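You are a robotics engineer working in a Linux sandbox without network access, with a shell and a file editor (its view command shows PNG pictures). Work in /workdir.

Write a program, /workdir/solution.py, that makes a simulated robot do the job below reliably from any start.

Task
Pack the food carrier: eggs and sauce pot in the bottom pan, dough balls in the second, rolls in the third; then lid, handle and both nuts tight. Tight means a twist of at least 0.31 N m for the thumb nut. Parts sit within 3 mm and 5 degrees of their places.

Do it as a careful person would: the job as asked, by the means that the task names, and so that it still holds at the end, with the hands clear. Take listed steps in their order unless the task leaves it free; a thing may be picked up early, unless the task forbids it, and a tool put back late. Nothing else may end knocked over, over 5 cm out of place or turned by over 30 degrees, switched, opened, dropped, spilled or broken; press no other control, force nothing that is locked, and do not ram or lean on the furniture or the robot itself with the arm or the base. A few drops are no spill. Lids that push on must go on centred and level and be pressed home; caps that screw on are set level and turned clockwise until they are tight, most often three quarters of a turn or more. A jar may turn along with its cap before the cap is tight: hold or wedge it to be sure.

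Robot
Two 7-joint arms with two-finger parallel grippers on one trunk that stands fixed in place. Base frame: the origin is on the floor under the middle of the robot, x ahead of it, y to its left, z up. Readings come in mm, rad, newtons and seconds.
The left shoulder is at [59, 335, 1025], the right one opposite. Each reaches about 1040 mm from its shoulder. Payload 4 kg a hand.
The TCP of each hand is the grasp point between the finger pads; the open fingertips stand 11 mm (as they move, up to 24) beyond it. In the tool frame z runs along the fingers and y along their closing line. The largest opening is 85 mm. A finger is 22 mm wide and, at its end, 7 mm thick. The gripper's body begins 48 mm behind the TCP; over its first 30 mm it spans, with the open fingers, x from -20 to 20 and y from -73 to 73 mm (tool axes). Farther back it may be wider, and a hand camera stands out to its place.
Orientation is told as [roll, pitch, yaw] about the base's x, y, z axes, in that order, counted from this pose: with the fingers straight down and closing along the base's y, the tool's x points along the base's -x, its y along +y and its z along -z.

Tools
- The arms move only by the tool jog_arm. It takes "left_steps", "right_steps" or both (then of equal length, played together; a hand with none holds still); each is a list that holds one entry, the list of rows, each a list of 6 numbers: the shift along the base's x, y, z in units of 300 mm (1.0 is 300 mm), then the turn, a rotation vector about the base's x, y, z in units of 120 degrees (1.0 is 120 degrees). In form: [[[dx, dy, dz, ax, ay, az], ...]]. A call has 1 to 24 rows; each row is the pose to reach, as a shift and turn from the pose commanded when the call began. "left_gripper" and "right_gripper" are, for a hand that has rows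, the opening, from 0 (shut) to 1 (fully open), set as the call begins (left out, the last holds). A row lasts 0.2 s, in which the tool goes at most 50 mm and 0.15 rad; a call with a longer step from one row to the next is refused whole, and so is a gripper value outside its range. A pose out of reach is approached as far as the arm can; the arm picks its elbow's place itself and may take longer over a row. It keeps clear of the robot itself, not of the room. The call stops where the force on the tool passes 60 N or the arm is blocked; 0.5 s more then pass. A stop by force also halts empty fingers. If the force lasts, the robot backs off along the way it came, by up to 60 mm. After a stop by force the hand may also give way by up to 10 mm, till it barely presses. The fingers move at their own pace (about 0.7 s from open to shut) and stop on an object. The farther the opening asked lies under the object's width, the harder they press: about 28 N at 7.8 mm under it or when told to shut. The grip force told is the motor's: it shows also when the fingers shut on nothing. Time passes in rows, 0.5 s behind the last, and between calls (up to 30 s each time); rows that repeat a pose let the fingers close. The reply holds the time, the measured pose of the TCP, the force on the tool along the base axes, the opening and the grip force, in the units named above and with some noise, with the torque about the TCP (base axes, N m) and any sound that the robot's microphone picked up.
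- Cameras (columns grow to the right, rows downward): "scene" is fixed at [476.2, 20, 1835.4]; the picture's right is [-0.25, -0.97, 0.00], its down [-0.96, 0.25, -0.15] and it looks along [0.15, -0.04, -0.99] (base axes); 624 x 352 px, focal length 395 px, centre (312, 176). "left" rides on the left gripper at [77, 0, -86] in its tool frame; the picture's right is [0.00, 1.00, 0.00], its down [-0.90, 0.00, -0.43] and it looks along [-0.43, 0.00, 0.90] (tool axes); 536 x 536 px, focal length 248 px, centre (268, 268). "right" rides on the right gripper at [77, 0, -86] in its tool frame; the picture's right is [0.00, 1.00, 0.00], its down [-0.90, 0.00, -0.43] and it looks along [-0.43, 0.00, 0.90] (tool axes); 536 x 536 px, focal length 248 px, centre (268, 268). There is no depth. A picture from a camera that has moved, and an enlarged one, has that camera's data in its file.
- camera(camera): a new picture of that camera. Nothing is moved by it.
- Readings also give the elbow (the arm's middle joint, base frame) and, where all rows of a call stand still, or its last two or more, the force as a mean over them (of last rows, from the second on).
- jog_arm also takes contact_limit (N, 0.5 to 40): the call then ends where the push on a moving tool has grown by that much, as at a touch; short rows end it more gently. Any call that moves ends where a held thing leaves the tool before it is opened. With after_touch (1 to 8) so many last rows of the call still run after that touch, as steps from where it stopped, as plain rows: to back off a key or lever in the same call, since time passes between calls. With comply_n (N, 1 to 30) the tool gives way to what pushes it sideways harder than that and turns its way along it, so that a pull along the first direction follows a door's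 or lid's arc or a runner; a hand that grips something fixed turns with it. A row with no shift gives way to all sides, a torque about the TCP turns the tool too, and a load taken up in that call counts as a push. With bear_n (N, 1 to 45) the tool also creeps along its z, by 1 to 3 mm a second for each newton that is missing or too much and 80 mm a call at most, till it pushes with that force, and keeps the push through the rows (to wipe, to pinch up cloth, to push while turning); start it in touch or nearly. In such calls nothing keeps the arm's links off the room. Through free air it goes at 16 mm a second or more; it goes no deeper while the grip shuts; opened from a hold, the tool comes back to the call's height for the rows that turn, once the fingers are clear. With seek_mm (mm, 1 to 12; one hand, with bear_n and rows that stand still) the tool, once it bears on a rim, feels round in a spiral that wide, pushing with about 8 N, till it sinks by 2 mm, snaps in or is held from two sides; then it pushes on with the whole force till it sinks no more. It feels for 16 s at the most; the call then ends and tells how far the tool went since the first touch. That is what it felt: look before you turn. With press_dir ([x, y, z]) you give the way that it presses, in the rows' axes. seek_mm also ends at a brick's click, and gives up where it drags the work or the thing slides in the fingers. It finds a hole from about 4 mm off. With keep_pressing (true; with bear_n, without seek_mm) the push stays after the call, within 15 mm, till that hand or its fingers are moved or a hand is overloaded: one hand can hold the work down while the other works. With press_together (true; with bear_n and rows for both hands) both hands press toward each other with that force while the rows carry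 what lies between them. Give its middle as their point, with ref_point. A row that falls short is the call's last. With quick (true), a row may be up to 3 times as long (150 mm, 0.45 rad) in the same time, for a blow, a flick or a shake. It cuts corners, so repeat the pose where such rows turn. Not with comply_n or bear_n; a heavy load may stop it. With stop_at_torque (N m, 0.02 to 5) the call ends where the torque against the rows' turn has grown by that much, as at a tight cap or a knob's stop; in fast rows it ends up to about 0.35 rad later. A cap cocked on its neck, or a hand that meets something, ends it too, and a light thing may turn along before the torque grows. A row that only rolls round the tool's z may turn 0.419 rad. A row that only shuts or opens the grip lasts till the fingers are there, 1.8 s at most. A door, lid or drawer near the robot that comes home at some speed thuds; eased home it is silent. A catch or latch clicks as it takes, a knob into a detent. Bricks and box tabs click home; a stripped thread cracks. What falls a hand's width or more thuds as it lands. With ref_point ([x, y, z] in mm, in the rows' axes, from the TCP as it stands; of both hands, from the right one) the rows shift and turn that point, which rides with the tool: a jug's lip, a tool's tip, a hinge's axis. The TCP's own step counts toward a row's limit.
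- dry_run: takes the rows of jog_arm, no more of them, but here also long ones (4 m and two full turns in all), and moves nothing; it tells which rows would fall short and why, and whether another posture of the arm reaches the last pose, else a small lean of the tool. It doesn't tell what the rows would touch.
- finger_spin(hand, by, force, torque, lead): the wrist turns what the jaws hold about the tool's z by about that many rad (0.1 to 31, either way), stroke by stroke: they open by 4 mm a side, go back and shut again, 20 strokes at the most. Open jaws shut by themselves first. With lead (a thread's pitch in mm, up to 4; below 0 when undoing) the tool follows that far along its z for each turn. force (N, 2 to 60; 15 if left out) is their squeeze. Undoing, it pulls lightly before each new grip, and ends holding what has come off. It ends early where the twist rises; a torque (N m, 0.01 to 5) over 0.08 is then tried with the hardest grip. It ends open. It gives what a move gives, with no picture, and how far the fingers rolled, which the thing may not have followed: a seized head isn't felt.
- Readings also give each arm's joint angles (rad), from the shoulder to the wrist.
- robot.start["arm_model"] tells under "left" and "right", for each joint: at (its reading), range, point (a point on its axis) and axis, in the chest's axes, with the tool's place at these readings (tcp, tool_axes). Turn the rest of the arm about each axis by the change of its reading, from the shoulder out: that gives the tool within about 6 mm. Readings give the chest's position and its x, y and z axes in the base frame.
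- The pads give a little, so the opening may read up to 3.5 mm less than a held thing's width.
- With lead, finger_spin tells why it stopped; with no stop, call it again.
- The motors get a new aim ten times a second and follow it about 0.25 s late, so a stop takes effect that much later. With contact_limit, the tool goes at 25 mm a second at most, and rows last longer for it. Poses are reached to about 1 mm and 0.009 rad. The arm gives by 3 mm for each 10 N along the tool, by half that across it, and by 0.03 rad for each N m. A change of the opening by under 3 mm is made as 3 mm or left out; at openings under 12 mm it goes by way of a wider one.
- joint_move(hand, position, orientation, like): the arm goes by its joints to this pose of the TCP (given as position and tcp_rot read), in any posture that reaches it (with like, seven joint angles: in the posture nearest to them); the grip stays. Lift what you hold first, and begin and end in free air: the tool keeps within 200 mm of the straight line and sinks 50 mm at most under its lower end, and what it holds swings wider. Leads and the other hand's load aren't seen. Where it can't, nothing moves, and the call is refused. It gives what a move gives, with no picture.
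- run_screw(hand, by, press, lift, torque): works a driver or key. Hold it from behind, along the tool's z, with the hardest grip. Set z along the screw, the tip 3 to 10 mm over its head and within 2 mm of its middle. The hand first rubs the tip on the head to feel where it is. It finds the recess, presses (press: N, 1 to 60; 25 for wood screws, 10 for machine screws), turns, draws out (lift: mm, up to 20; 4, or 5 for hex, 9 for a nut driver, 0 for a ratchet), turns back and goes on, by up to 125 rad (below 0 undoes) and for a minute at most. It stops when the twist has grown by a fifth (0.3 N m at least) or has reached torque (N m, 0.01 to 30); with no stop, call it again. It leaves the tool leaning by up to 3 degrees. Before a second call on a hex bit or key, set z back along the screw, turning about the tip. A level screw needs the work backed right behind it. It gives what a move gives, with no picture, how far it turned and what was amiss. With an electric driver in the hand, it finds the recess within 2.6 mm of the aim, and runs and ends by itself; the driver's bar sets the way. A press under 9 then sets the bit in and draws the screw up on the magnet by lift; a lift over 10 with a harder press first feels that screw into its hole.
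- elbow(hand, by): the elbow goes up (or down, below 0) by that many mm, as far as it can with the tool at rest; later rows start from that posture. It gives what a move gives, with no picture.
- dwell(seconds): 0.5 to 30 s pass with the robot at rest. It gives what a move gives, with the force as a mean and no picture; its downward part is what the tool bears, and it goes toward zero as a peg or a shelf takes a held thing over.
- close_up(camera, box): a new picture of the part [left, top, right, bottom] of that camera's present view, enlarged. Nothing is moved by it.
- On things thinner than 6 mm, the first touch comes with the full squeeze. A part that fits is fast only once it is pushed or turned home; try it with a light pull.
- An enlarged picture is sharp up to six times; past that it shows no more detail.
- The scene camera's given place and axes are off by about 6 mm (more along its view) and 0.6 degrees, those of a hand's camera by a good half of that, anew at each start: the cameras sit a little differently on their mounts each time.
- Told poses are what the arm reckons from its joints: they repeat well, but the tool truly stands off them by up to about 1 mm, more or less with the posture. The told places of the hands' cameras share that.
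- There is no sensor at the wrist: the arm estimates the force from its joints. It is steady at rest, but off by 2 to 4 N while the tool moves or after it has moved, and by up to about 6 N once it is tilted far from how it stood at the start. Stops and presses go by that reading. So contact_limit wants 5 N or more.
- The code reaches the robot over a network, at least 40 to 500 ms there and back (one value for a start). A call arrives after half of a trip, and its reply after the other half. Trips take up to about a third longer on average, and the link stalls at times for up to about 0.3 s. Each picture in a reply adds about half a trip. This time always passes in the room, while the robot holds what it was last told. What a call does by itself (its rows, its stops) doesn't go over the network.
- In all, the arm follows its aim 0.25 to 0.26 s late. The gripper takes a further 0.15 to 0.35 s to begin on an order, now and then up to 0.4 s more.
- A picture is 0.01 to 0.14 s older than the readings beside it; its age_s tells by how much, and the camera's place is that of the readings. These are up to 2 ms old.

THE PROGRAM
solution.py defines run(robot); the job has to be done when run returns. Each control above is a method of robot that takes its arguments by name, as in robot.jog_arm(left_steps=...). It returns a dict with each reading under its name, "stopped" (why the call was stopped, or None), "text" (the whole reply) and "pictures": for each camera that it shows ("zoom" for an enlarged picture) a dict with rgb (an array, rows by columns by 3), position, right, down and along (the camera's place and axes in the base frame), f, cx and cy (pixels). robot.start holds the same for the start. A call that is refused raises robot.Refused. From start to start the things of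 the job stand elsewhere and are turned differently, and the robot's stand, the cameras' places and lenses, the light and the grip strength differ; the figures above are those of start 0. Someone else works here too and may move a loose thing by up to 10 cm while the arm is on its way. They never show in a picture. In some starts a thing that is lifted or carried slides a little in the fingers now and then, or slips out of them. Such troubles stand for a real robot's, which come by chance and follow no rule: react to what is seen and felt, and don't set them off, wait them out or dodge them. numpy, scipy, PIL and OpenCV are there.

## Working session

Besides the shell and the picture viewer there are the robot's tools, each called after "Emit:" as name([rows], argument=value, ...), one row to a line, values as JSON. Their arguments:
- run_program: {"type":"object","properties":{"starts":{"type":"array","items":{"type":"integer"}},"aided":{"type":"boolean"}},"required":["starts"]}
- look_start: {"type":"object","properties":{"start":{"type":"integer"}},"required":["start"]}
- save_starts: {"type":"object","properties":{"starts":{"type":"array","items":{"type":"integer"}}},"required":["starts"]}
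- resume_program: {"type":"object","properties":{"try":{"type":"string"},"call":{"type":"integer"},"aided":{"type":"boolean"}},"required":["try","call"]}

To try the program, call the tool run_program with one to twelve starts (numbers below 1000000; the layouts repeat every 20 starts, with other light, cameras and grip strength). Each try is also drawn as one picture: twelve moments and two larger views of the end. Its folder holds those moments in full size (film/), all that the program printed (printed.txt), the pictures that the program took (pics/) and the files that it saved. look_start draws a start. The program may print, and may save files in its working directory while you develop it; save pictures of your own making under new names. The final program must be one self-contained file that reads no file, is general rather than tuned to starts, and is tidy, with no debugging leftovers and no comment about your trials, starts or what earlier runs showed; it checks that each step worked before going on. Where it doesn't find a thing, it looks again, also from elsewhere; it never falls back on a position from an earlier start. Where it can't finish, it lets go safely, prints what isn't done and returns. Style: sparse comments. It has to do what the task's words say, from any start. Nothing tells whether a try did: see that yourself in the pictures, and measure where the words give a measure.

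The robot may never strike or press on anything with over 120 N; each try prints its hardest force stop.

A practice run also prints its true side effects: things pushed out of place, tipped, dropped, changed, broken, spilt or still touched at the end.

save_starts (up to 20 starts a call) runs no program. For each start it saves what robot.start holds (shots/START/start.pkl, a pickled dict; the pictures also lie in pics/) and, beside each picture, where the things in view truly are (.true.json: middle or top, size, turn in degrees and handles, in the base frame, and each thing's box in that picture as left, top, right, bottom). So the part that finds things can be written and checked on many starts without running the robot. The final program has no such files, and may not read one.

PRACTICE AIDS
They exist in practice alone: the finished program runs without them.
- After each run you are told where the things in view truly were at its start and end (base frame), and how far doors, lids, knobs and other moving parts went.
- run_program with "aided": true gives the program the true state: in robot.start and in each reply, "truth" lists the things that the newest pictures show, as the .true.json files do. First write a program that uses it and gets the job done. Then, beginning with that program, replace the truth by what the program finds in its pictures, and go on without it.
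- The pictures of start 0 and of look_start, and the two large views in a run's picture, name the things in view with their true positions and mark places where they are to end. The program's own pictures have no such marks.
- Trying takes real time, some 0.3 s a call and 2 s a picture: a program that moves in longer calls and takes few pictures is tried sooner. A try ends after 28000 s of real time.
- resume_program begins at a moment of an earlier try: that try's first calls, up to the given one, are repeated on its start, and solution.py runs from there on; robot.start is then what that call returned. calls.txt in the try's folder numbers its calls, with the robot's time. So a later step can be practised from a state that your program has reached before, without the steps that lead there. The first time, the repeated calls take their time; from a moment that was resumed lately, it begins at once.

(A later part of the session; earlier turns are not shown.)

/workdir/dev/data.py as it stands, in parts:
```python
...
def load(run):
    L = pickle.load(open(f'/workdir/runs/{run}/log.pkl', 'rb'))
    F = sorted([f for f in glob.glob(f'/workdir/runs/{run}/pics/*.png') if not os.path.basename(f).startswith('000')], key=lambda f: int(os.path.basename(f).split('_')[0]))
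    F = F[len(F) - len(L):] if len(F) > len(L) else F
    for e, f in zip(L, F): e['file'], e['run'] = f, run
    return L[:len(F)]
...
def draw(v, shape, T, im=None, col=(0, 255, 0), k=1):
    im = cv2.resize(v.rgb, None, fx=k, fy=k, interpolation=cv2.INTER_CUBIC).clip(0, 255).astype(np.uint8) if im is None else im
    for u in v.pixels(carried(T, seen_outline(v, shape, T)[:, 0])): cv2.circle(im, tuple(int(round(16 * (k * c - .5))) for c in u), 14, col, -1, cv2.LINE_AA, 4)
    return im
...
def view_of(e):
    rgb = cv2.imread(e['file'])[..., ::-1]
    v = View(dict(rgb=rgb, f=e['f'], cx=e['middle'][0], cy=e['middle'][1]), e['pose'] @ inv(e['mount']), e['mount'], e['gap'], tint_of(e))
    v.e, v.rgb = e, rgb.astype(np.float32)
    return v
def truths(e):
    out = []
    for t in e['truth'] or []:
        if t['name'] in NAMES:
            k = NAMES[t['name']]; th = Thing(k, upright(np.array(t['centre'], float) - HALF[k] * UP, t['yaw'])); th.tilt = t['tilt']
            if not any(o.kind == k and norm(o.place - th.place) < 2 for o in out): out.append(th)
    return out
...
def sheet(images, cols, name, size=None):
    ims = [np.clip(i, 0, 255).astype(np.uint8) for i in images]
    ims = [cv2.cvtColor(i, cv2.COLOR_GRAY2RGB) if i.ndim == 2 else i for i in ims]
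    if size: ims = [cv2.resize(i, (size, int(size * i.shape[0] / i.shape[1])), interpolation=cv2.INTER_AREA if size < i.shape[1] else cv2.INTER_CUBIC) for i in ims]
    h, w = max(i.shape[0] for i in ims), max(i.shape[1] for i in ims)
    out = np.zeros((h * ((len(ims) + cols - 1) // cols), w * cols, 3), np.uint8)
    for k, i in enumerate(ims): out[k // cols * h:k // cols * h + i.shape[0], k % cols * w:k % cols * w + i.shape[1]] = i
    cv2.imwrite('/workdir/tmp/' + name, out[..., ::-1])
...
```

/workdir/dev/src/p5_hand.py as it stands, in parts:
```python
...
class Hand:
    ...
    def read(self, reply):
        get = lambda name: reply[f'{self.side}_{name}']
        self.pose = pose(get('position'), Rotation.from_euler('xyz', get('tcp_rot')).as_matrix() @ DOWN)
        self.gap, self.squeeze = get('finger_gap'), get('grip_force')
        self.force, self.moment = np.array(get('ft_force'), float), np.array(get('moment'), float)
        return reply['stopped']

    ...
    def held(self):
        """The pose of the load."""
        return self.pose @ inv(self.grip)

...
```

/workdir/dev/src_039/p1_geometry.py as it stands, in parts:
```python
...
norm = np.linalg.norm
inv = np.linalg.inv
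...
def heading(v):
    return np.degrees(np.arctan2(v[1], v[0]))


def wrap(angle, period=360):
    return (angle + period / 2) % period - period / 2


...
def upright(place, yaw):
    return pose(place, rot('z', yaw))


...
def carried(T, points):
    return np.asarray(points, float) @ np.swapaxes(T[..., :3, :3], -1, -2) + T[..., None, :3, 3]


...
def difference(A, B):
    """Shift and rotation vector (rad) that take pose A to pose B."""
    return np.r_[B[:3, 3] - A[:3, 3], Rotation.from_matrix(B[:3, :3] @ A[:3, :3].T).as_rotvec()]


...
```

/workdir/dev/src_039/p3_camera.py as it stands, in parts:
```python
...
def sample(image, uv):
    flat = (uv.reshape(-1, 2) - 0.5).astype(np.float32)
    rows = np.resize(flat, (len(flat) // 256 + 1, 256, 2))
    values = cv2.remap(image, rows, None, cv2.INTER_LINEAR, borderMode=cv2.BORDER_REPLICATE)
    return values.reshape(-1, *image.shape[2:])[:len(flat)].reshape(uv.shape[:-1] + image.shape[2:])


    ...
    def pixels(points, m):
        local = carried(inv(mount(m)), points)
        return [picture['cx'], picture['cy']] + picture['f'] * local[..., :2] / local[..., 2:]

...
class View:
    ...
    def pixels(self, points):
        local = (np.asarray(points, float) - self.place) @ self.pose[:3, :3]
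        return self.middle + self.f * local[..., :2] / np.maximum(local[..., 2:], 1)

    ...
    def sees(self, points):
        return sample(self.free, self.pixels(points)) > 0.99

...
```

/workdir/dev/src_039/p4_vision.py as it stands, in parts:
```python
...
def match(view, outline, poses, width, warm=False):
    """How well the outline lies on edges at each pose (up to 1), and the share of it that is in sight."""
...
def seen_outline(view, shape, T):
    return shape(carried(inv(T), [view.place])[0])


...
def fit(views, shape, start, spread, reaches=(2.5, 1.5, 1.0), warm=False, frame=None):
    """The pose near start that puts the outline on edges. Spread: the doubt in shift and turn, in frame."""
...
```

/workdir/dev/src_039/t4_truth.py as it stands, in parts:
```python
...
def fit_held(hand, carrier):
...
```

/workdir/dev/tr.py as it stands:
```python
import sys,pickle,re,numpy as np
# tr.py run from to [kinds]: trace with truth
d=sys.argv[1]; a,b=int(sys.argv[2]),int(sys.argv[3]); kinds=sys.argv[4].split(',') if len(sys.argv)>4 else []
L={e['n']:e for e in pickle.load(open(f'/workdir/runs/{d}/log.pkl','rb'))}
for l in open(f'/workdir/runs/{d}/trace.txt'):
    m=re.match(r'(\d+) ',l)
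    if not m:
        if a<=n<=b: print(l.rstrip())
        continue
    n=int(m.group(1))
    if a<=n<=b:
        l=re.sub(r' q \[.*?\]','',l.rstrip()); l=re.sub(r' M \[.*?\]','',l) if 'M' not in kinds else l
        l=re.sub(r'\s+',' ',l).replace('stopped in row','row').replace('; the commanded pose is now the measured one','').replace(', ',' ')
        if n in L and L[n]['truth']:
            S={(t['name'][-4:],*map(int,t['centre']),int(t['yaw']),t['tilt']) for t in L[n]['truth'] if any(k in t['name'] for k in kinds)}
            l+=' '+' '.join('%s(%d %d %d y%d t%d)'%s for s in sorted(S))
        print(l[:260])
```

```bash
cd /workdir; python3 dev/tr.py 040_start214 205 262 "stacking,bottom" | sed 's/stack_pan\///; s/pan(799 305 757 y-90 t0)//' | cut -c1-230
```

```text
205 347.2 jog r measure_carrier/make_way/travel 11 p [540.2 -268.0 1011.4] [ -0.2 25.5 179.9] F [-0.9 0.4 1.1] gap 47.4 0.0
206 350.0 jog l measure_carrier/view_from_above/travel 10 p [740.4 57.2 978.9] [ 0.3 25.7 157.8] F [-1.2 -0.6 1.3] gap 24.0 0.1
207 None camera left measure_carrier/look  pan(629 305 757 y-90 t0)  pan(788 36 818 y-89 t0)  pan(788 37 839 y-89 t0)
208 None close_up left measure_carrier/look  pan(629 305 757 y-90 t0)  pan(788 36 818 y-89 t0)  pan(788 37 839 y-89 t0)
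209 None close_up left measure_carrier/look  pan(629 305 757 y-90 t0)  pan(788 36 818 y-89 t0)  pan(788 37 839 y-89 t0)
210 354.5 jog l pick/travel 12 p [602.4 367.7 839.1] [ -0.3 25.6 -160.9] F [0.0 -0.9 -0.9] gap 24.0 0.1
211 None camera left pick/look  pan(629 305 757 y-90 t0)  pan(788 36 818 y-89 t0)  pan(788 37 839 y-89 t0)
212 356.5 jog l pick/travel 4 p [603.8 367.9 819.4] [ 0.1 25.9 -160.8] F [-1.4 -0.7 1.5] gap 24.0 0.1
213 None camera left pick/look  pan(629 305 757 y-90 t0)  pan(788 36 818 y-89 t0)  pan(788 37 839 y-89 t0)
214 357.8 jog l pick 1 p [603.8 367.9 819.5] [ -0.3 26.3 -160.5] F [-1.3 -0.3 1.0] gap 24.0 0.0
215 359.9 jog l pick/lower 7 p [603.7 368.5 789.0] [ -0.3 26.3 -160.4] F [0.1 0.2 0.2] gap 24.0 0.0
216 361.4 jog l pick/take/set_gap 1 p [603.5 368.5 789.0] [ -0.6 26.2 -160.5] F [0.2 0.7 -0.1] gap 4.8 28.5
217 362.8 jog l pick/rise 3 p [603.4 368.9 819.5] [ -0.1 26.3 -160.4] F [-0.7 0.4 -2.8] gap 4.8 28.9
218 368.1 jog l thread_on/travel 22 p [760.5 99.0 991.6] [ 0. 26. -159.3] F [-0.1 -0.4 -2.0] gap 4.8 28.5
219 None close_up left thread_on/line_up/see_load/look  pan(788 36 818 y-89 t0)  pan(788 37 839 y-89 t0)  pan(789 38 960 y-86 t1)
220 None camera left thread_on/line_up/see_load/look  pan(788 36 818 y-89 t0)  pan(788 37 839 y-89 t0)  pan(789 38 960 y-86 t1)
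221 370.7 jog l thread_on/line_up/settle 5 p [760.6 99.1 980.0] [ 1.2 26.8 -161.1] F [-0.1 0.3 -0.7] gap 4.8 28.4
222 None close_up left thread_on/line_up/see_load/look  pan(787 36 950 y-89 t2)  pan(788 36 818 y-89 t0)  pan(788 37 839 y-89 t0)
223 None camera left thread_on/line_up/see_load/look  pan(787 36 951 y-89 t2)  pan(788 36 818 y-89 t0)  pan(788 37 839 y-89 t0)
224 374.3 jog l thread_on/lower 10 p [760.5 99.3 960.5] [ 1.2 26.8 -161.1] F [0.8 -0.1 -1.0] gap 4.8 29.2
225 None close_up left thread_on/see_load/look  pan(788 36 818 y-89 t0)  pan(788 36 931 y-89 t2)  pan(788 37 839 y-89 t0)
226 None camera left thread_on/see_load/look  pan(788 36 818 y-89 t0)  pan(788 36 931 y-89 t2)  pan(788 37 839 y-89 t0)
227 378.9 jog l thread_on/sink_to/lower 11 p [760.7 99.4 903.1] [ 1.3 26.8 -161. ] F [0.5 0.2 -0.3] gap 4.8 28.8 STOP row 11 (left hand): the force on the tool changed by as much as was asked; the
228 None close_up left thread_on/sink_to/see_load/look  pan(788 36 818 y-89 t0)  pan(788 37 839 y-89 t0)  pan(788 37 873 y-89 t2)
229 None camera left thread_on/sink_to/see_load/look  pan(788 36 818 y-89 t0)  pan(788 37 839 y-89 t0)  pan(788 37 873 y-89 t2)
230 382.7 jog l thread_on 11 p [761.1 98.4 983.2] [ 1.5 27. -161. ] F [-0.6 -0.8 -2.0] gap 4.8 28.8
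231 None close_up left thread_on/line_up/see_load/look  pan(788 36 818 y-89 t0)  pan(788 37 839 y-89 t0)  pan(789 36 954 y-89 t2)
232 None camera left thread_on/line_up/see_load/look  pan(788 36 818 y-89 t0)  pan(788 37 839 y-89 t0)  pan(789 36 954 y-89 t2)
233 385.2 jog l thread_on/line_up/settle 4 p [759.6 98.7 980.9] [ 1.5 26.9 -160. ] F [-1.0 -0.6 -1.1] gap 4.8 28.6
234 386.9 jog l thread_on/line_up/settle 5 p [759.4 98.2 980.1] [ 1.5 26.9 -160.1] F [-0.9 0.4 -2.2] gap 4.8 28.9
235 None close_up left thread_on/line_up/see_load/look  pan(787 36 951 y-88 t2)  pan(788 36 818 y-89 t0)  pan(788 37 839 y-89 t0)
236 None camera left thread_on/line_up/see_load/look  pan(787 36 951 y-88 t2)  pan(788 36 818 y-89 t0)  pan(788 37 839 y-89 t0)
237 390.5 jog l thread_on/lower 10 p [760.0 98.9 959.2] [ 1.4 27. -160.1] F [2.8 1.4 -3.3] gap 4.8 28.5
238 None close_up left thread_on/see_load/look  pan(788 36 818 y-89 t0)  pan(788 36 930 y-88 t2)  pan(788 37 839 y-89 t0)
239 None camera left thread_on/see_load/look  pan(788 36 818 y-89 t0)  pan(788 36 930 y-88 t2)  pan(788 37 839 y-89 t0)
240 395.0 jog l thread_on/sink_to/lower 11 p [760.1 98.7 903.0] [ 1.5 26.9 -160.1] F [1.3 0.8 0.0] gap 4.8 29.1 STOP row 11 (left hand): the force on the tool changed by as much as was asked; the
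241 None close_up left thread_on/sink_to/see_load/look  pan(788 36 818 y-89 t0)  pan(788 36 874 y-88 t2)  pan(788 37 839 y-89 t0)
242 None camera left thread_on/sink_to/see_load/look  pan(788 36 818 y-89 t0)  pan(788 36 874 y-88 t2)  pan(788 37 839 y-89 t0)
243 398.9 jog l thread_on 11 p [759.7 98.1 984.2] [ 1.5 26.8 -160.1] F [0.5 0.1 -2.4] gap 4.8 28.5
244 None close_up left thread_on/line_up/see_load/look  pan(787 36 955 y-88 t2)  pan(788 36 818 y-89 t0)  pan(788 37 839 y-88 t0)
245 None camera left thread_on/line_up/see_load/look  pan(788 36 818 y-89 t0)  pan(788 36 955 y-88 t2)  pan(788 37 839 y-88 t0)
246 401.4 jog l thread_on/line_up/settle 4 p [761.4 99.8 979.9] [ 1.5 27.4 -161.5] F [-1.2 -0.2 -1.7] gap 4.8 29.1
247 403.1 jog l thread_on/line_up/settle 5 p [761.4 99.2 980.8] [ 1.3 27. -162.2] F [-0.6 -0.2 -1.7] gap 4.8 28.7
248 404.8 jog l thread_on/line_up/settle 5 p [761.5 99.6 980.7] [ 1.3 27. -162.2] F [0.3 0.9 -0.7] gap 4.8 28.3
249 406.5 jog l thread_on/line_up/settle 5 p [762.4 99.2 980.0] [ 1.4 27.3 -161.6] F [0.9 -0.1 -2.3] gap 4.8 28.8
250 None close_up left thread_on/line_up/see_load/look  pan(788 36 818 y-89 t0)  pan(788 37 839 y-88 t0)  pan(789 36 951 y-89 t2)
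251 None camera left thread_on/line_up/see_load/look  pan(788 36 818 y-89 t0)  pan(788 37 839 y-88 t0)  pan(789 36 951 y-89 t2)
252 409.8 jog l thread_on/lower 10 p [761.9 99.5 967.8] [ 1.5 27.3 -161.6] F [-0.5 0.5 -2.5] gap 4.8 28.6 STOP row 8 (left hand): the force on the tool changed by as much as was asked; the c
253 411.3 jog l thread_on 3 p [762.4 99.1 984.8] [ 1.1 27. -161.8] F [0.1 -0.1 -3.0] gap 4.8 28.4
254 None close_up left thread_on/line_up/see_load/look  pan(788 36 818 y-89 t0)  pan(788 36 955 y-90 t2)  pan(788 37 839 y-88 t0)
255 None camera left thread_on/line_up/see_load/look  pan(788 36 818 y-89 t0)  pan(788 36 955 y-89 t2)  pan(788 37 839 y-88 t0)
256 413.8 jog l thread_on/line_up/settle 4 p [761.5 98.9 979.6] [ 1.2 27.2 -161.3] F [0.7 -0.1 -2.2] gap 4.8 29.2
257 415.5 jog l thread_on/line_up/settle 5 p [763.0 98.5 980.8] [ 1.1 27.5 -160.8] F [0.7 0.1 -1.2] gap 4.8 28.7
258 417.2 jog l thread_on/line_up/settle 5 p [761.7 98.9 980.5] [ 1.1 27.5 -160.9] F [0.3 0.4 -1.1] gap 4.8 28.8
259 419.0 jog l thread_on/line_up/settle 5 p [763.1 98.9 980.7] [ 1.1 27.5 -160.8] F [0.2 -0.8 -0.9] gap 4.8 28.7
260 None close_up left thread_on/line_up/see_load/look  pan(788 36 818 y-89 t0)  pan(788 37 839 y-88 t0)  pan(791 36 951 y-89 t2)
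261 None camera left thread_on/line_up/see_load/look  pan(788 36 818 y-89 t0)  pan(788 37 839 y-88 t0)  pan(791 36 951 y-89 t2)
262 422.0 jog l thread_on/lower 10 p [762.2 98.4 974.4] [ 1.1 27.4 -160.7] F [-0.2 -0.5 -1.5] gap 4.8 28.5 STOP row 7 (left hand): the force on the tool changed by as much as was asked; the c
```

```bash
cd /workdir; python3 - <<'EOF'
import pickle,numpy as np,glob,collections
np.set_printoptions(suppress=True,precision=2,linewidth=200)
L=pickle.load(open('runs/040_start213/log.pkl','rb'))
for e in L:
    if 'start_nut/line_up' in e['tag'] or ('reach_for_nut' in e['tag'] and e['n']<480):
        h=e['tool']@np.linalg.inv(e['grip']) if e['load'] else None
        print(e['n'],e['side'],e['tag'][-30:],h[:3,3] if h is not None else '', [(t['centre']) for t in e['truth'] if 'nut' in t['name']][-2:], [t[1][:3,3] for t in e['things'] if t[0]=='nut'] if h is None else '')
EOF
python3 dev/tr.py 040_start213 417 450 "nut" | cut -c1-200
```

```text
363 left start_nut/line_up/see_load [789.34 122.79 968.49] [[789.0, 122.0, 978.0], [614.0, 75.0, 736.0]] 
367 left start_nut/line_up/see_load [789.27 122.9  953.3 ] [[789.0, 122.0, 964.0], [614.0, 75.0, 736.0]] 
385 right start_nut/line_up/see_load [789.92 -43.18 968.36] [[789.0, 123.0, 942.0], [789.0, -44.0, 978.0]] 
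389 right start_nut/line_up/see_load [789.64 -43.29 953.05] [[789.0, 123.0, 942.0], [789.0, -43.0, 963.0]] 
390 right start_nut/line_up/see_load [789.96 -43.26 953.16] [[789.0, 123.0, 942.0], [789.0, -43.0, 963.0]] 
395 right start_nut/line_up/see_load [789.37 -44.17 953.34] [[789.0, 123.0, 942.0], [789.0, -44.0, 963.0]] 
396 right start_nut/line_up/see_load [788.83 -44.3  953.37] [[789.0, 123.0, 942.0], [789.0, -44.0, 963.0]] 
400 right start_nut/line_up/see_load [789.72 -43.5  953.33] [[789.0, 123.0, 942.0], [790.0, -43.0, 963.0]] 
403 right start_nut/line_up/see_load [790.1  -43.16 954.05] [[789.0, 123.0, 942.0], [790.0, -43.0, 963.0]] 
405 right start_nut/line_up/see_load [791.03 -43.29 953.19] [[789.0, 123.0, 942.0], [791.0, -44.0, 963.0]] 
406 right start_nut/line_up/see_load [791.17 -43.5  953.46] [[789.0, 123.0, 942.0], [791.0, -44.0, 963.0]] 
411 right start_nut/line_up/see_load [791.02 -42.98 953.49] [[789.0, 123.0, 942.0], [791.0, -43.0, 963.0]] 
412 right start_nut/line_up/see_load [790.84 -43.07 953.02] [[789.0, 123.0, 942.0], [791.0, -43.0, 963.0]] 
417 right start_nut/line_up/see_load [791.06 -43.58 953.24] [[789.0, 123.0, 942.0], [791.0, -43.0, 963.0]] 
422 left tighten/reach_for_nut/see_nut  [[789.0, 123.0, 942.0], [789.0, -43.0, 942.0]] [array([789.83, -43.19, 937.82]), array([789.82, 122.67, 932.17])]
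429 right tighten/reach_for_nut/see_nut  [[789.0, 123.0, 942.0], [789.0, -43.0, 942.0]] [array([789.83, -43.19, 937.82]), array([789.38, 122.91, 932.17])]
417 None close_up right start_nut/line_up/see_load/look  nut(789 123 942 y-87 t0)  nut(791 -43 963 y-114 t3)
418 584.8 jog r start_nut/lower 12 p [781.9 -47.4 965.8] [ -3.3 31.8 -160.1] F [-1.3 -0.8 -0.7] gap 29.9 25.4 STOP row 9 (right hand): the force on the tool changed by as much as was asked; the
419 586.5 jog r start_nut/let_go/set_gap 1 p [783.3 -47.2 967.2] [ -2.9 32. -159.9] F [1.3 0.0 -1.8] gap 38.1 0.0
420 587.9 jog r start_nut/back_off 4 p [759.0 -59.7 1008.9] [ -2.9 32. -159.9] F [0.7 0.0 -3.9] gap 38.1 0.1
421 590.4 jog l tighten/reach_for_nut/travel 9 p [768.0 145.0 999.2] [ -0.2 29.9 133.6] F [-1.1 -1.4 -0.9] gap 38.5 0.1
422 None close_up left tighten/reach_for_nut/see_nut/look  nut(789 -43 942 y-116 t0)  nut(789 123 942 y-87 t0)
423 591.5 jog l tighten/reach_for_nut 1 p [767.8 142.5 996.6] [ 0.3 30. 138.5] F [-1.8 -0.7 -0.3] gap 38.5 0.0
424 593.9 jog l tighten/reach_for_nut 9 p [783.1 128.6 959.2] [ 0.2 30. 138.4] F [-0.3 0.0 -1.5] gap 38.5 0.1
425 594.7 jog l tighten/reach_for_nut/take_nut/set_gap 1 p [782.7 128.5 959.4] [ 0.2 30. 138.4] F [-1.4 -0.2 -1.5] gap 38.5 0.0
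426 595.7 jog l tighten/reach_for_nut/take_nut 2 p [783.2 128.8 960.6] [ -0.4 30. 137.6] F [-1.1 0.3 -1.7] gap 38.5 0.0
427 596.9 jog l tighten/reach_for_nut/take_nut/set_gap 1 p [782.9 128.6 960.5] [ -0.3 30. 137.7] F [-1.8 -0.1 -1.8] gap 29.9 26.0
428 598.9 jog r tighten/reach_for_nut/travel 7 p [770.4 -67.3 1005.4] [ -0.2 29.8 -128.4] F [0.1 1.2 -0.3] gap 38.1 0.2
429 None close_up right tighten/reach_for_nut/see_nut/look  nut(789 -43 942 y-116 t0)  nut(789 123 942 y-87 t0)
430 599.9 jog r tighten/reach_for_nut 1 p [771.0 -64.9 1000.8] [ 0.2 30.2 -130.8] F [0.4 1.0 -2.7] gap 38.1 0.0
431 602.3 jog r tighten/reach_for_nut 9 p [783.3 -48.7 965.2] [ 0.1 30. -130.7] F [1.0 0.9 -1.3] gap 38.1 0.0
432 603.1 jog r tighten/reach_for_nut/take_nut/set_gap 1 p [783.2 -48.9 965.7] [ 0.2 30. -130.7] F [0.9 1.0 -1.4] gap 38.1 0.0
433 604.1 jog r tighten/reach_for_nut/take_nut 2 p [783.7 -49.3 966.0] [ -0.4 30. -131. ] F [0.5 0.8 -0.8] gap 38.1 0.1
434 605.3 jog r tighten/reach_for_nut/take_nut/set_gap 1 p [783.9 -49.2 965.9] [ -0.4 30. -131. ] F [1.0 0.7 -1.6] gap 28.8 26.0
435 606.5 jog l tighten/stroke/take_nut/set_gap 1 p [783.2 129.3 960.7] [ -0.3 30. 137.6] F [-1.0 0.3 -2.2] gap 38.1 0.1
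436 609.4 jog l tighten/stroke/take_nut 11 p [780.3 120.0 960.2] [ 0.1 30.1 -161.7] F [-3.6 -0.1 -2.6] gap 38.1 0.0
437 610.5 jog l tighten/stroke/take_nut/set_gap 1 p [780.3 120.4 960.6] [ 0. 30.2 -161.7] F [-4.4 0.8 -2.6] gap 28.8 25.7
438 613.3 jog l tighten/stroke/swing 11 p [783.9 130.9 960.1] [ 0.3 30.4 123.4] F [-3.0 -1.7 -0.4] gap 28.8 25.6
439 None close_up left tighten/stroke/see_nut/look  nut(789 -43 942 y-115 t0)  nut(789 123 941 y-163 t0)
440 616.4 jog r tighten/stroke/swing 11 p [781.9 -39.9 965.9] [ -0.2 29.6 153.9] F [3.5 -3.0 -0.2] gap 27.5 26.1
441 None close_up right tighten/stroke/see_nut/look  nut(789 -43 941 y176 t0)  nut(789 123 941 y-163 t0)
442 617.7 jog r tighten/stroke/take_nut/set_gap 1 p [781.5 -38.5 965.8] [ -0.2 29.6 153.9] F [0.3 -0.2 -2.2] gap 38.1 0.1
443 622.5 jog r tighten/stroke/take_nut 21 p [785.5 -51.1 966.5] [ 0.2 30.3 -108.6] F [0.4 0.5 -1.9] gap 38.1 0.0
444 623.7 jog r tighten/stroke/take_nut/set_gap 1 p [785.9 -51.4 966.5] [ 0.2 30.3 -108.7] F [1.7 0.2 -1.0] gap 28.8 25.8
445 624.9 jog l tighten/stroke/take_nut/set_gap 1 p [784.9 130.9 959.8] [ -0.1 30.2 123.4] F [-1.8 -0.6 -0.5] gap 38.1 0.0
446 629.7 jog l tighten/stroke/take_nut 21 p [781.3 117.7 960.9] [ 0.3 30. -148.8] F [-2.9 -1.2 -2.8] gap 38.1 0.0
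447 630.9 jog l tighten/stroke/take_nut/set_gap 1 p [781.1 118.7 960.9] [ 0.1 30. -148.8] F [-4.8 0.4 -2.2] gap 28.8 25.5
448 633.7 jog l tighten/stroke/swing 11 p [782.8 129.6 960.2] [ 0.6 30.1 136. ] F [-3.8 1.9 -0.1] gap 28.4 26.3
449 None close_up left tighten/stroke/see_nut/look  nut(789 -43 941 y176 t0)  nut(789 123 941 y117 t0)
450 636.8 jog r tighten/stroke/swing 11 p [780.1 -42.8 966.3] [ -0.2 30.5 176. ] F [0.4 -2.6 -1.1] gap 28.8 26.1
```

```bash
cd /workdir; python3 dev/tr.py 040_start214 1 125 "bottom" | grep -v "pack/" | sed 's/stack_pan\///' | cut -c1-200 | tail -52;  python3 dev/tr.py 040_start214 1 205 "bottom" | grep "pan(" | awk '{print $1, $(NF-4),$(NF-3),$(NF-1)}' | tr '\n' ';'
```

```text
74 148.6 jog l pick/travel 11 p [770.9 367.8 838.9] [ 0.2 26. -160.5] F [-1.1 0.0 0.2] gap 24.3 0.0
75 None camera left pick/look  pan(788 37 839 y-89 t0)
76 150.6 jog l pick/travel 4 p [773.4 367.9 820.3] [ -0.6 26.1 -160.9] F [0.3 -0.6 -0.5] gap 24.3 0.0
77 None camera left pick/look  pan(788 37 839 y-89 t0)
78 151.9 jog l pick 1 p [774.0 367.5 821.1] [ 0.2 26.1 -160.9] F [0.9 -1.1 -1.2] gap 24.3 0.0
79 154.1 jog l pick/lower 7 p [772.9 367.8 788.6] [ 0.1 26. -161. ] F [-0.1 -0.6 0.3] gap 24.3 0.0
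80 155.7 jog l pick/take/set_gap 1 p [773.2 368.2 788.9] [ -0.2 25.9 -161.1] F [-1.2 -0.9 -0.1] gap 4.8 28.9
81 157.4 jog l pick/rise 3 p [773.6 368.6 819.1] [ 0.4 25.8 -160.9] F [0.0 -0.4 -2.4] gap 4.8 29.1
82 162.6 jog l thread_on/travel 21 p [760.5 98.2 991.5] [ 0. 26. -159.3] F [-1.0 -0.6 -3.0] gap 4.8 28.6
83 None close_up left thread_on/line_up/see_load/look  pan(788 37 839 y-89 t0)
84 None camera left thread_on/line_up/see_load/look  pan(788 37 839 y-89 t0)
85 165.2 jog l thread_on/line_up/settle 5 p [759.9 99.0 980.5] [ 1.3 27. -161. ] F [-0.6 -0.8 -1.4] gap 4.8 29.0
86 167.0 jog l thread_on/line_up/settle 5 p [760.7 99.0 980.6] [ 1.5 27.2 -160.4] F [0.7 0.0 -2.2] gap 4.8 28.8
87 168.8 jog l thread_on/line_up/settle 5 p [760.4 98.9 980.5] [ 1.6 26.8 -160.8] F [-0.9 -0.5 -1.2] gap 4.8 29.0
88 None close_up left thread_on/line_up/see_load/look  pan(788 37 839 y-89 t0)
89 None camera left thread_on/line_up/see_load/look  pan(788 37 839 y-89 t0)
90 172.5 jog l thread_on/lower 10 p [760.5 99.0 960.2] [ 1.6 26.8 -160.8] F [-0.2 -0.1 -0.7] gap 4.8 28.5
91 None close_up left thread_on/see_load/look  pan(788 37 839 y-89 t0)
92 None camera left thread_on/see_load/look  pan(788 37 839 y-89 t0)
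93 179.6 jog l thread_on/sink_to/lower 20 p [760.9 98.4 849.8] [ 1.6 26.7 -160.8] F [-0.3 0.3 0.3] gap 4.8 29.5 STOP row 20 (left hand): the force on the tool changed by as much as was asked; the
94 None close_up left thread_on/sink_to/see_load/look  pan(788 37 839 y-89 t0)
95 None camera left thread_on/sink_to/see_load/look  pan(788 37 839 y-89 t0)
96 184.6 jog l thread_on 17 p [759.8 98.5 983.7] [ 1.4 26.8 -161. ] F [0.3 -0.2 -2.5] gap 4.8 28.4
97 None close_up left thread_on/line_up/see_load/look  pan(788 37 839 y-89 t0)
98 None camera left thread_on/line_up/see_load/look  pan(788 37 839 y-89 t0)
99 187.0 jog l thread_on/line_up/settle 4 p [759.7 98.6 979.9] [ 0.9 26.8 -160.3] F [0.4 -0.2 -2.6] gap 4.8 28.7
100 188.8 jog l thread_on/line_up/settle 5 p [759.6 98.6 980.2] [ 1.5 26.8 -160. ] F [-1.4 -0.3 -1.4] gap 4.8 28.7
101 190.5 jog l thread_on/line_up/settle 5 p [759.0 97.3 980.3] [ 1.6 26.8 -160. ] F [-0.9 0.9 -1.6] gap 4.8 28.3
102 192.2 jog l thread_on/line_up/settle 5 p [759.4 98.7 979.7] [ 1. 27.2 -160.3] F [1.3 0.1 -2.4] gap 4.8 28.6
103 None close_up left thread_on/line_up/see_load/look  pan(788 37 839 y-89 t0)
104 None camera left thread_on/line_up/see_load/look  pan(788 37 839 y-89 t0)
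105 195.9 jog l thread_on/lower 10 p [759.6 99.1 959.8] [ 1.1 27. -160.4] F [0.8 -1.0 -1.9] gap 4.8 28.3
106 None close_up left thread_on/see_load/look  pan(788 37 839 y-89 t0)
107 None camera left thread_on/see_load/look  pan(788 37 839 y-89 t0)
108 202.8 jog l thread_on/sink_to/lower 20 p [760.1 98.6 849.8] [ 1.2 26.9 -160.4] F [-0.6 -0.4 0.7] gap 4.8 28.5 STOP row 20 (left hand): the force on the tool changed by as much as was asked; the
109 None close_up left thread_on/sink_to/see_load/look  pan(788 37 839 y-89 t0)
110 None camera left thread_on/sink_to/see_load/look  pan(788 37 839 y-89 t0)
111 208.0 jog l thread_on 17 p [759.2 98.6 984.7] [ 1.7 26.9 -159.7] F [-1.8 -0.8 -2.7] gap 4.8 28.9
112 None close_up left thread_on/line_up/see_load/look  pan(788 37 839 y-89 t0)
113 None camera left thread_on/line_up/see_load/look  pan(788 37 839 y-89 t0)
114 210.4 jog l thread_on/line_up/settle 4 p [760.7 99.0 980.0] [ 1.4 26.9 -161.3] F [-0.7 -0.9 -0.9] gap 4.8 28.3
115 212.2 jog l thread_on/line_up/settle 5 p [762.4 99.2 980.4] [ 1.6 26.8 -161.7] F [-0.6 -2.2 -1.3] gap 4.8 29.0
116 213.9 jog l thread_on/line_up/settle 5 p [761.2 99.4 981.1] [ 1.6 26.8 -161.8] F [-1.4 -0.9 -1.1] gap 4.8 29.0
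117 215.7 jog l thread_on/line_up/settle 5 p [761.7 99.3 980.8] [ 1.7 26.3 -161.2] F [0.1 0.1 -0.9] gap 4.8 28.3
118 None close_up left thread_on/line_up/see_load/look  pan(788 37 839 y-89 t0)
119 None camera left thread_on/line_up/see_load/look  pan(788 37 839 y-89 t0)
120 None close_up left thread_on/line_up/see_load/look  pan(788 37 839 y-89 t0)
121 None camera left thread_on/line_up/see_load/look  pan(788 37 839 y-89 t0)
122 219.5 jog l thread_on/line_up/settle 6 p [762.6 98.7 983.0] [ 0.2 26. -161.9] F [0.6 0.3 -2.0] gap 4.8 29.1
123 221.3 jog l thread_on/line_up/settle 5 p [762.0 98.5 983.6] [ 0. 26. -162.] F [0.7 0.7 -2.8] gap 4.8 28.8
124 None close_up left thread_on/line_up/see_load/look  pan(788 37 839 y-89 t0)
125 None camera left thread_on/line_up/see_load/look  pan(788 37 839 y-89 t0)
5 pan(789 40 y-90;6 pan(789 40 y-90;8 pan(789 40 y-90;9 pan(789 40 y-90;10 pan(789 40 y-90;12 pan(789 40 y-90;14 pan(789 40 y-90;20 pan(789 40 y-90;26 pan(789 40 y-90;27 pan(789 40 y-90;29 pan(789 40 y-90;31 pan(789 40 y-90;37 pan(789 40 y-90;43 pan(789 40 y-90;44 pan(789 40 y-90;50 pan(788 37 y-89;51 pan(788 37 y-89;53 pan(788 37 y-89;55 pan(788 37 y-89;61 pan(788 37 y-89;67 pan(788 37 y-89;68 pan(788 37 y-89;71 pan(788 37 y-89;72 pan(788 37 y-89;73 pan(788 37 y-89;75 pan(788 37 y-89;77 pan(788 37 y-89;83 pan(788 37 y-89;84 pan(788 37 y-89;88 pan(788 37 y-89;89 pan(788 37 y-89;91 pan(788 37 y-89;92 pan(788 37 y-89;94 pan(788 37 y-89;95 pan(788 37 y-89;97 pan(788 37 y-89;98 pan(788 37 y-89;103 pan(788 37 y-89;104 pan(788 37 y-89;106 pan(788 37 y-89;107 pan(788 37 y-89;109 pan(788 37 y-89;110 pan(788 37 y-89;112 pan(788 37 y-89;113 pan(788 37 y-89;118 pan(788 37 y-89;119 pan(788 37 y-89;120 pan(788 37 y-89;121 pan(788 37 y-89;124 pan(788 37 y-89;125 pan(788 37 y-89;126 pan(788 37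 y-89;127 pan(788 37 y-89;132 pan(788 37 y-89;133 pan(788 37 y-89;135 pan(788 37 y-89;136 pan(788 37 y-89;138 pan(788 37 y-89;139 pan(788 37 y-89;143 pan(788 37 y-89;146 pan(788 37 y-89;148 pan(788 37 y-89;156 pan(788 37 y-89;158 pan(788 37 y-89;160 pan(788 37 y-89;165 pan(788 37 y-89;166 pan(788 37 y-89;168 pan(788 37 y-89;170 pan(788 37 y-89;178 pan(788 37 y-89;184 pan(788 37 y-89;185 pan(788 37 y-89;187 pan(788 37 y-89;189 pan(788 37 y-89;197 pan(788 37 y-89;203 pan(788 37 y-89;204 pan(788 37 y-89;
```

```bash
cd /workdir; python3 dev/tr.py 040_start214 36 52 "bottom,egg,pot" | sed 's/stack_pan\///' | cut -c1-250; cat dev/t_held.py; ls runs/040_start214/pics | head -5; cat dev/data.py | head -60
```

```text
36 79.9 jog r pack/travel 18 p [784.2 68.2 843.4] [ 0. 29.8 -112.6] F [0.6 0.6 -2.1] gap 41.3 15.1
37 None camera right pack/look  egg(594 -198 748 y-88 t8)  egg(786 72 828 y-108 t7)  pan(789 40 839 y-90 t0)  pot(756 24 759 y-63 t0)
38 81.5 jog r pack/travel 2 p [784.3 66.7 843.8] [ 0. 29.8 -113.1] F [0.0 0.9 0.1] gap 41.3 14.5
39 84.9 jog r pack/lower 13 p [783.8 66.7 780.1] [ 0. 29.8 -113.1] F [0.0 1.3 0.0] gap 41.3 14.6
40 86.3 jog r pack/let_go/set_gap 1 p [784.0 66.9 781.0] [ 0. 29.8 -113.1] F [0.1 1.4 0.6] gap 47.4 0.0
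41 88.4 jog r pack/rise 7 p [784.0 66.6 844.0] [ 0.2 29.9 -113.1] F [0.2 1.4 -0.7] gap 47.4 0.0
42 91.7 jog r pack/look_into_pan/view_from_above/travel 12 p [733.9 10.7 859.1] [ -0.2 25.7 -153.1] F [-1.4 1.2 0.2] gap 47.4 0.0
43 None camera right pack/look_into_pan/look  egg(594 -198 748 y-88 t8)  egg(795 71 759 y-113 t24)  pan(789 40 839 y-90 t0)  pot(756 24 759 y-63 t0)
44 None close_up right pack/look_into_pan/look  egg(594 -198 748 y-88 t8)  egg(795 71 759 y-113 t24)  pan(789 40 839 y-90 t0)  pot(756 24 759 y-63 t0)
45 97.0 jog r pack/make_room/travel 12 p [790.9 -0.5 829.8] [ 0.2 23.7 177. ] F [-0.8 0.3 0.8] gap 0.0 24.5
46 99.6 jog r pack/make_room/lower 10 p [791.4 -0.1 795.9] [ 0.1 24.2 176.9] F [0.0 1.4 0.6] gap 0.0 24.7 STOP row 9 (right hand): the force on the tool changed by as much as was asked; the
47 101.2 jog r pack/make_room/rise 4 p [790.8 -0.4 830.6] [ 0.1 24.1 177.4] F [-0.4 0.0 -0.2] gap 0.0 25.5
48 102.7 jog r pack/make_room/set_gap 1 p [789.7 2.3 830.7] [ 0.3 23.7 177.4] F [-1.2 3.5 0.7] gap 59.5 0.0
49 105.8 jog r pack/make_room/look_into_pan/view_from_above/travel 11 p [735.3 8.4 858.4] [ -0.2 25.8 -153.3] F [-0.7 2.0 0.2] gap 60.2 0.0
50 None camera right pack/make_room/look_into_pan/look  egg(594 -198 748 y-88 t8)  egg(794 67 759 y-111 t24)  pan(788 37 839 y-89 t0)  pot(756 19 759 y-61 t0)
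51 None close_up right pack/make_room/look_into_pan/look  egg(594 -198 748 y-88 t8)  egg(794 67 759 y-111 t24)  pan(788 37 839 y-89 t0)  pot(756 19 759 y-61 t0)
52 109.7 jog r pack/pick/travel 11 p [591.9 -203.2 834.0] [ 0. 29.7 -96.8] F [0.6 0.9 -0.8] gap 62.7 0.0
exec(open('/workdir/dev/data.py').read())
def d6(A,B): return difference(A,B)*[1,1,1,57.3,57.3,57.3]
for run in RUNS[:6][int(sys.argv[1])::int(sys.argv[2])]:
    L=load(run); last=None
    for i,e in enumerate(L):
        if 'fit_held' in e['tag'] and e['load'] in sys.argv[3:] and (not e['zoom'] or e['load']=='nut'):
            k=e['load']; V=[view_of(f) for f in (L[i-1:i+1] if k in('pan','handle') else [e])]
            held=e['tool']@inv(e['grip']); t0=time.process_time()
            T=fit_nut(V[0],held,(3,3,1,2,2,10)) if k=='nut' else fit_held(V,k,held,e['tool'])[1]
            tr=min([t for t in truths(e) if t.kind==k],key=lambda t:norm(t.place-held[:3,3]),default=None)
            if tr is None: continue
            P=upright(tr.place,heading(held[:3,0])+wrap(tr.yaw-heading(held[:3,0]),{'lid':1e-3,'nut':30}.get(k,180)))
            if last!=(k,e['tag']): print(run[-1],e['n'],k,e['tag'].split('/')[-2],'vs truth',d6(P,T),'tilt',tr.tilt,'vs held',d6(held,T),'q',[float(round(quality(v,OUTLINES[k],T)[0],2)) for v in V])
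            last=k,e['tag']
000_left.json
000_left.png
000_right.json
000_right.png
000_scene.json
import pickle, glob, os, json, sys, time, numpy as np, cv2
for _p in ('p1_geometry', 'p2_parts', 'p3_camera', 'p4_vision', 'p5_hand', 'p6_job'):
    _f = f'/workdir/dev/src/{_p}.py'
    if os.path.exists(_f): exec(compile(open(_f).read(), _f, 'exec'))
np.set_printoptions(suppress=True, linewidth=220, precision=2)
NAMES = {'stacking pan': 'pan', 'boiled egg': 'egg', 'sauce pot': 'pot', 'dough ball': 'ball', 'knotted roll': 'roll',
         'carrier lid': 'lid', 'carrier handle': 'handle', 'thumb nut': 'nut', 'bottom pan': 'carrier'}
HALF = {'pan': 29, 'egg': 20.5, 'pot': 19.3, 'ball': 17, 'roll': 20, 'lid': 14, 'handle': 34.7, 'nut': 8, 'carrier': 110.8}
def load(run):
    L = pickle.load(open(f'/workdir/runs/{run}/log.pkl', 'rb'))
    F = sorted([f for f in glob.glob(f'/workdir/runs/{run}/pics/*.png') if not os.path.basename(f).startswith('000')], key=lambda f: int(os.path.basename(f).split('_')[0]))
    F = F[len(F) - len(L):] if len(F) > len(L) else F
    for e, f in zip(L, F): e['file'], e['run'] = f, run
    return L[:len(F)]
TINTS = {}
def tint_of(e):
    key = e['run'], e['side']
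    if key not in TINTS:
        TINTS[key] = np.zeros(2)
        v = view_of([f for f in load(e['run']) if f['side'] == e['side']][0])
        pts = np.array([(x, y, 728) for y in range(-40, 200, 5) for x in (660, 670, 680)])
        TINTS[key] = np.median(v.colour(pts)[v.sees(pts)], 0)
    return TINTS[key]
def draw(v, shape, T, im=None, col=(0, 255, 0), k=1):
    im = cv2.resize(v.rgb, None, fx=k, fy=k, interpolation=cv2.INTER_CUBIC).clip(0, 255).astype(np.uint8) if im is None else im
    for u in v.pixels(carried(T, seen_outline(v, shape, T)[:, 0])): cv2.circle(im, tuple(int(round(16 * (k * c - .5))) for c in u), 14, col, -1, cv2.LINE_AA, 4)
    return im
def crop(im, v, place, half, k=1):
    u = v.pixels([place])[0] * k; h = int(half * v.scale(place) * k)
    return cv2.getRectSubPix(im, (2 * h, 2 * h), (float(u[0]), float(u[1])))
RUNS = [f'018_start{s}' for s in range(1, 7)] + [f'022_start{s}' for s in range(7, 19)]
def view_of(e):
    rgb = cv2.imread(e['file'])[..., ::-1]
    v = View(dict(rgb=rgb, f=e['f'], cx=e['middle'][0], cy=e['middle'][1]), e['pose'] @ inv(e['mount']), e['mount'], e['gap'], tint_of(e))
    v.e, v.rgb = e, rgb.astype(np.float32)
    return v
def truths(e):
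    out = []
    for t in e['truth'] or []:
        if t['name'] in NAMES:
            k = NAMES[t['name']]; th = Thing(k, upright(np.array(t['centre'], float) - HALF[k] * UP, t['yaw'])); th.tilt = t['tilt']
            if not any(o.kind == k and norm(o.place - th.place) < 2 for o in out): out.append(th)
    return out
def known(e):
    out = []
    for k, T, packed, lost in e['things']:
        t = Thing(k, T); t.packed, t.lost = packed, lost; out.append(t)
    return out
def sheet(images, cols, name, size=None):
    ims = [np.clip(i, 0, 255).astype(np.uint8) for i in images]
    ims = [cv2.cvtColor(i, cv2.COLOR_GRAY2RGB) if i.ndim == 2 else i for i in ims]
    if size: ims = [cv2.resize(i, (size, int(size * i.shape[0] / i.shape[1])), interpolation=cv2.INTER_AREA if size < i.shape[1] else cv2.INTER_CUBIC) for i in ims]
    h, w = max(i.shape[0] for i in ims), max(i.shape[1] for i in ims)
    out = np.zeros((h * ((len(ims) + cols - 1) // cols), w * cols, 3), np.uint8)
    for k, i in enumerate(ims): out[k // cols * h:k // cols * h + i.shape[0], k % cols * w:k % cols * w + i.shape[1]] = i
    cv2.imwrite('/workdir/tmp/' + name, out[..., ::-1])
def fake_job(e):
    job = Job.__new__(Job); job.things = known(e); job.hands = []
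    st = pickle.load(open('/workdir/shots/0/start.pkl', 'rb'))
    for side in ('left', 'right'):
```

```bash
cd /workdir; cat > tmp/h1.py <<'EOF'
exec(open('/workdir/dev/data.py').read())
def d6(A,B): return difference(A,B)*[1,1,1,57.3,57.3,57.3]
L=load('040_start214'); ims=[]
for i,e in enumerate(L):
    if e['n'] in (220,):
        V=[view_of(f) for f in L[i-1:i+1]]; held=e['tool']@inv(e['grip'])
        T=fit_held(V,'pan',held,e['tool'])
        print('held',held[:3,3],heading(held[:3,0]),'fit',d6(held,T))
        tr=min([t for t in truths(e) if t.kind=='pan'],key=lambda t:norm(t.place-held[:3,3]))
        P=upright(tr.place,heading(held[:3,0])+wrap(tr.yaw-heading(held[:3,0]),180)); print('truth',d6(held,P),tr.tilt)
        T2=fit(V,pan_outline,P,(3,.4,3,1,2,1.5),(1,.7),frame=e['tool']); print('from truth',d6(held,T2))
        for X in (T,T2): print([match(v, seen_outline(v,pan_outline,X),X,v.zoom**.5)[0] for v in V])
        for v in V:
            im=draw(v,pan_outline,T,k=1.6,col=(255,0,0)); im=draw(v,pan_outline,T2,im,k=1.6); ims.append(im)
sheet(ims,2,'a.png')
EOF
python3 tmp/h1.py
```

```text
held [788.6   35.85 929.6 ] -88.57495085184014 fit [1.05 2.08 1.43 0.81 1.31 2.29]
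truth [ 0.4   2.15  1.4  -0.    0.01  2.58] 1
from truth [ 1.06  1.98  0.63 -0.13  0.76  2.31]
[np.float64(0.7083482961509215), np.float64(0.7929388939725588)]
[np.float64(0.7339453320666943), np.float64(0.7690511337080047)]
```

View /workdir/tmp/a.png

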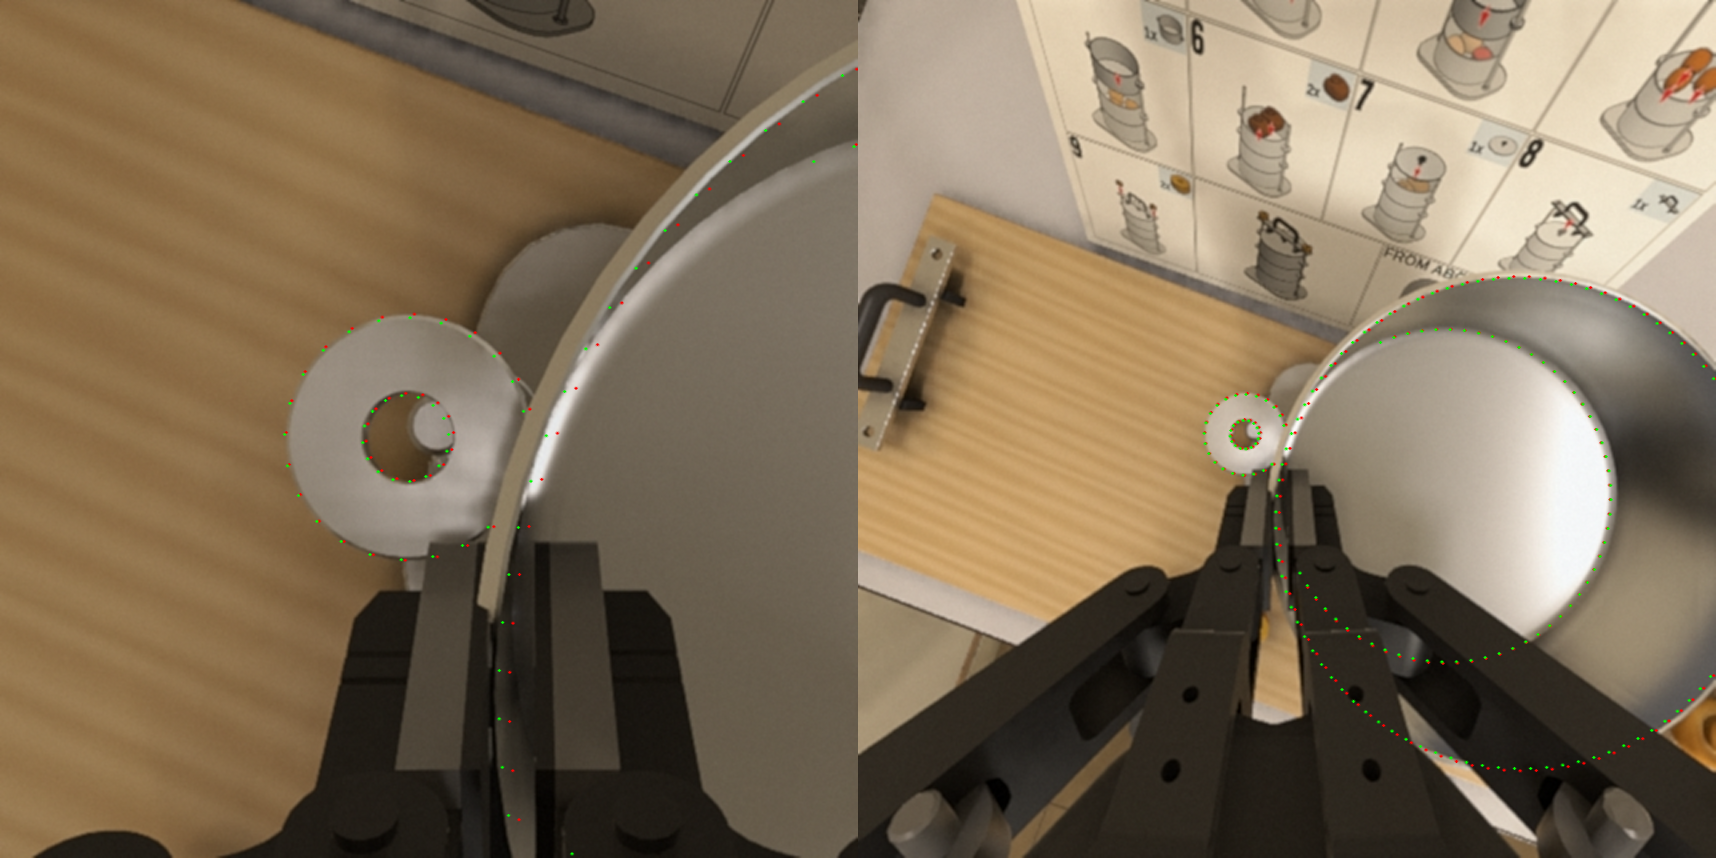

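```bash
cd /workdir; ls runs | tr '\n' ' '; nproc; cat dev/par.sh; cat > tmp/h2.py <<'EOF'
import pickle,glob,collections,re
C=collections.Counter()
for d in sorted(glob.glob('/workdir/runs/0[2-4]*_start*/log.pkl')):
    if d[14:17] not in ('023','025','027','029','030','033','040'): continue
    L=pickle.load(open(d,'rb')); out=[]
    for e in L:
        if e['load']=='pan' and e['tag'].endswith('thread_on/see_load') and not e['zoom'] and e['truth']:
            t=[t for t in e['truth'] if t['name']=='stacking pan' and t['centre'][2]>900]
            out.append(t[0]['tilt'] if t else -1)
    print(d[14:-8],out,end='; ')
EOF
python3 tmp/h2.py
```

```text
002_start12 003_start0 004_start0 005_start0 006_start0 006_start5 010_start0 011_start0 012_start0 013_start0 014_start0 015_start0 016_start0 017_start0 017_start7 018_start1 018_start2 018_start3 018_start4 018_start5 018_start6 019_start1 019_start2 019_start4 019_start5 019_start6 019_start7 019_start8 019_start9 020_start1 020_start6 020_start9 021_start1 021_start6 021_start9 022_start10 022_start11 022_start12 022_start13 022_start14 022_start15 022_start16 022_start17 022_start18 022_start7 022_start8 022_start9 023_start1 023_start2 023_start3 023_start4 023_start5 023_start6 024_start1 024_start2 024_start6 024_start9 025_start1 025_start27 025_start33 025_start48 025_start54 025_start6 025_start70 025_start9 026_start0 027_start1 027_start201 027_start202 027_start203 027_start33 027_start70 028_start201 029_start201 030_start203 031_start203 032_start203 033_start204 033_start205 033_start206 033_start207 033_start208 033_start209 033_start210 033_start33 034_start207 035_start207 036_start208 036_start209 036_start33 037_start207 037_start208 037_start33 038_start205 038_start207 038_start27 038_start54 038_start70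 039_start207 039_start209 039_start27 039_start54 039_start70 040_start211 040_start212 040_start213 040_start214 040_start215 040_start216 040_start217 040_start218 2
#!/bin/bash
export OMP_NUM_THREADS=1 OPENBLAS_NUM_THREADS=1; cd /workdir
f=$1; shift
python3 $f 0 2 "$@" > tmp/o1 2>&1 & python3 $f 1 2 "$@" > tmp/o2 2>&1; wait; cat tmp/o1 tmp/o2
023_start1 [0, 0]; 023_start2 [1, 1]; 023_start3 [0, 0]; 023_start4 [0, 0]; 023_start5 [0, 0]; 023_start6 [1]; 025_start1 [0, 0]; 025_start27 [1, 0]; 025_start33 [0, 1]; 025_start48 [2, 0, 0]; 025_start54 [0, 0]; 025_start6 [0, 1, 0]; 025_start70 [0, 0]; 025_start9 [0, 0]; 027_start1 [0, 1]; 027_start201 [0, 1]; 027_start202 [0, 0]; 027_start203 [0, 0]; 027_start33 [1, 0]; 027_start70 [0, 0]; 033_start204 [0, 0]; 033_start205 [0, 0]; 033_start206 [0, 0]; 033_start207 [0, 0]; 033_start208 [0, 0]; 033_start209 [0, 0]; 033_start210 [0, 0]; 033_start33 [0, 0]; 040_start211 [0, 0]; 040_start212 [0, 1]; 040_start213 [0, 2, 2, 0]; 040_start214 [2, 2, 0, 2, 2, 2, 2, 2, 2, 0]; 040_start215 [0, 0]; 040_start216 [0, 0, 0]; 040_start217 [0, 0]; 040_start218 [0, 0]; 
```

```bash
cd /workdir; cat > tmp/h3.py <<'EOF'
exec(open('/workdir/dev/data.py').read())
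def d6(A,B): return difference(A,B)*[1,1,1,57.3,57.3,57.3]
runs=[os.path.basename(d) for p in ('025','027','033','040') for d in sorted(glob.glob(f'/workdir/runs/{p}_*'))]
ims=[]
for run in runs[::2]:
    L=load(run)
    for i,e in enumerate(L):
        if e['load']=='pan' and e['tag'].endswith('thread_on/see_load') and not e['zoom']:
            V=[view_of(f) for f in L[i-1:i+1]]; held=e['tool']@inv(e['grip'])
            T=fit_held(V,'pan',held,e['tool'])
            rows=[]
            for v in V:
                A=np.radians(np.arange(0,360,0.5)); R=np.arange(62,76,0.2)
                P=np.stack([R[:,None]*np.cos(A),R[:,None]*np.sin(A),np.full((len(R),len(A)),58.)],-1)
                P=carried(T,P.reshape(-1,3)); im=sample(v.rgb,v.pixels(P)).reshape(len(R),len(A),3)
                im*= (0.4+0.6*v.sees(P).reshape(len(R),len(A),1))
                for r in (68.8,70.1): im[int(round((r-62)/0.2)),::12]=(0,255,0)
                rows.append(im)
            ims.append(np.hstack(rows)); break
sheet(ims,1,'a.png')
EOF
python3 tmp/h3.py
```

```text
(no output)
```

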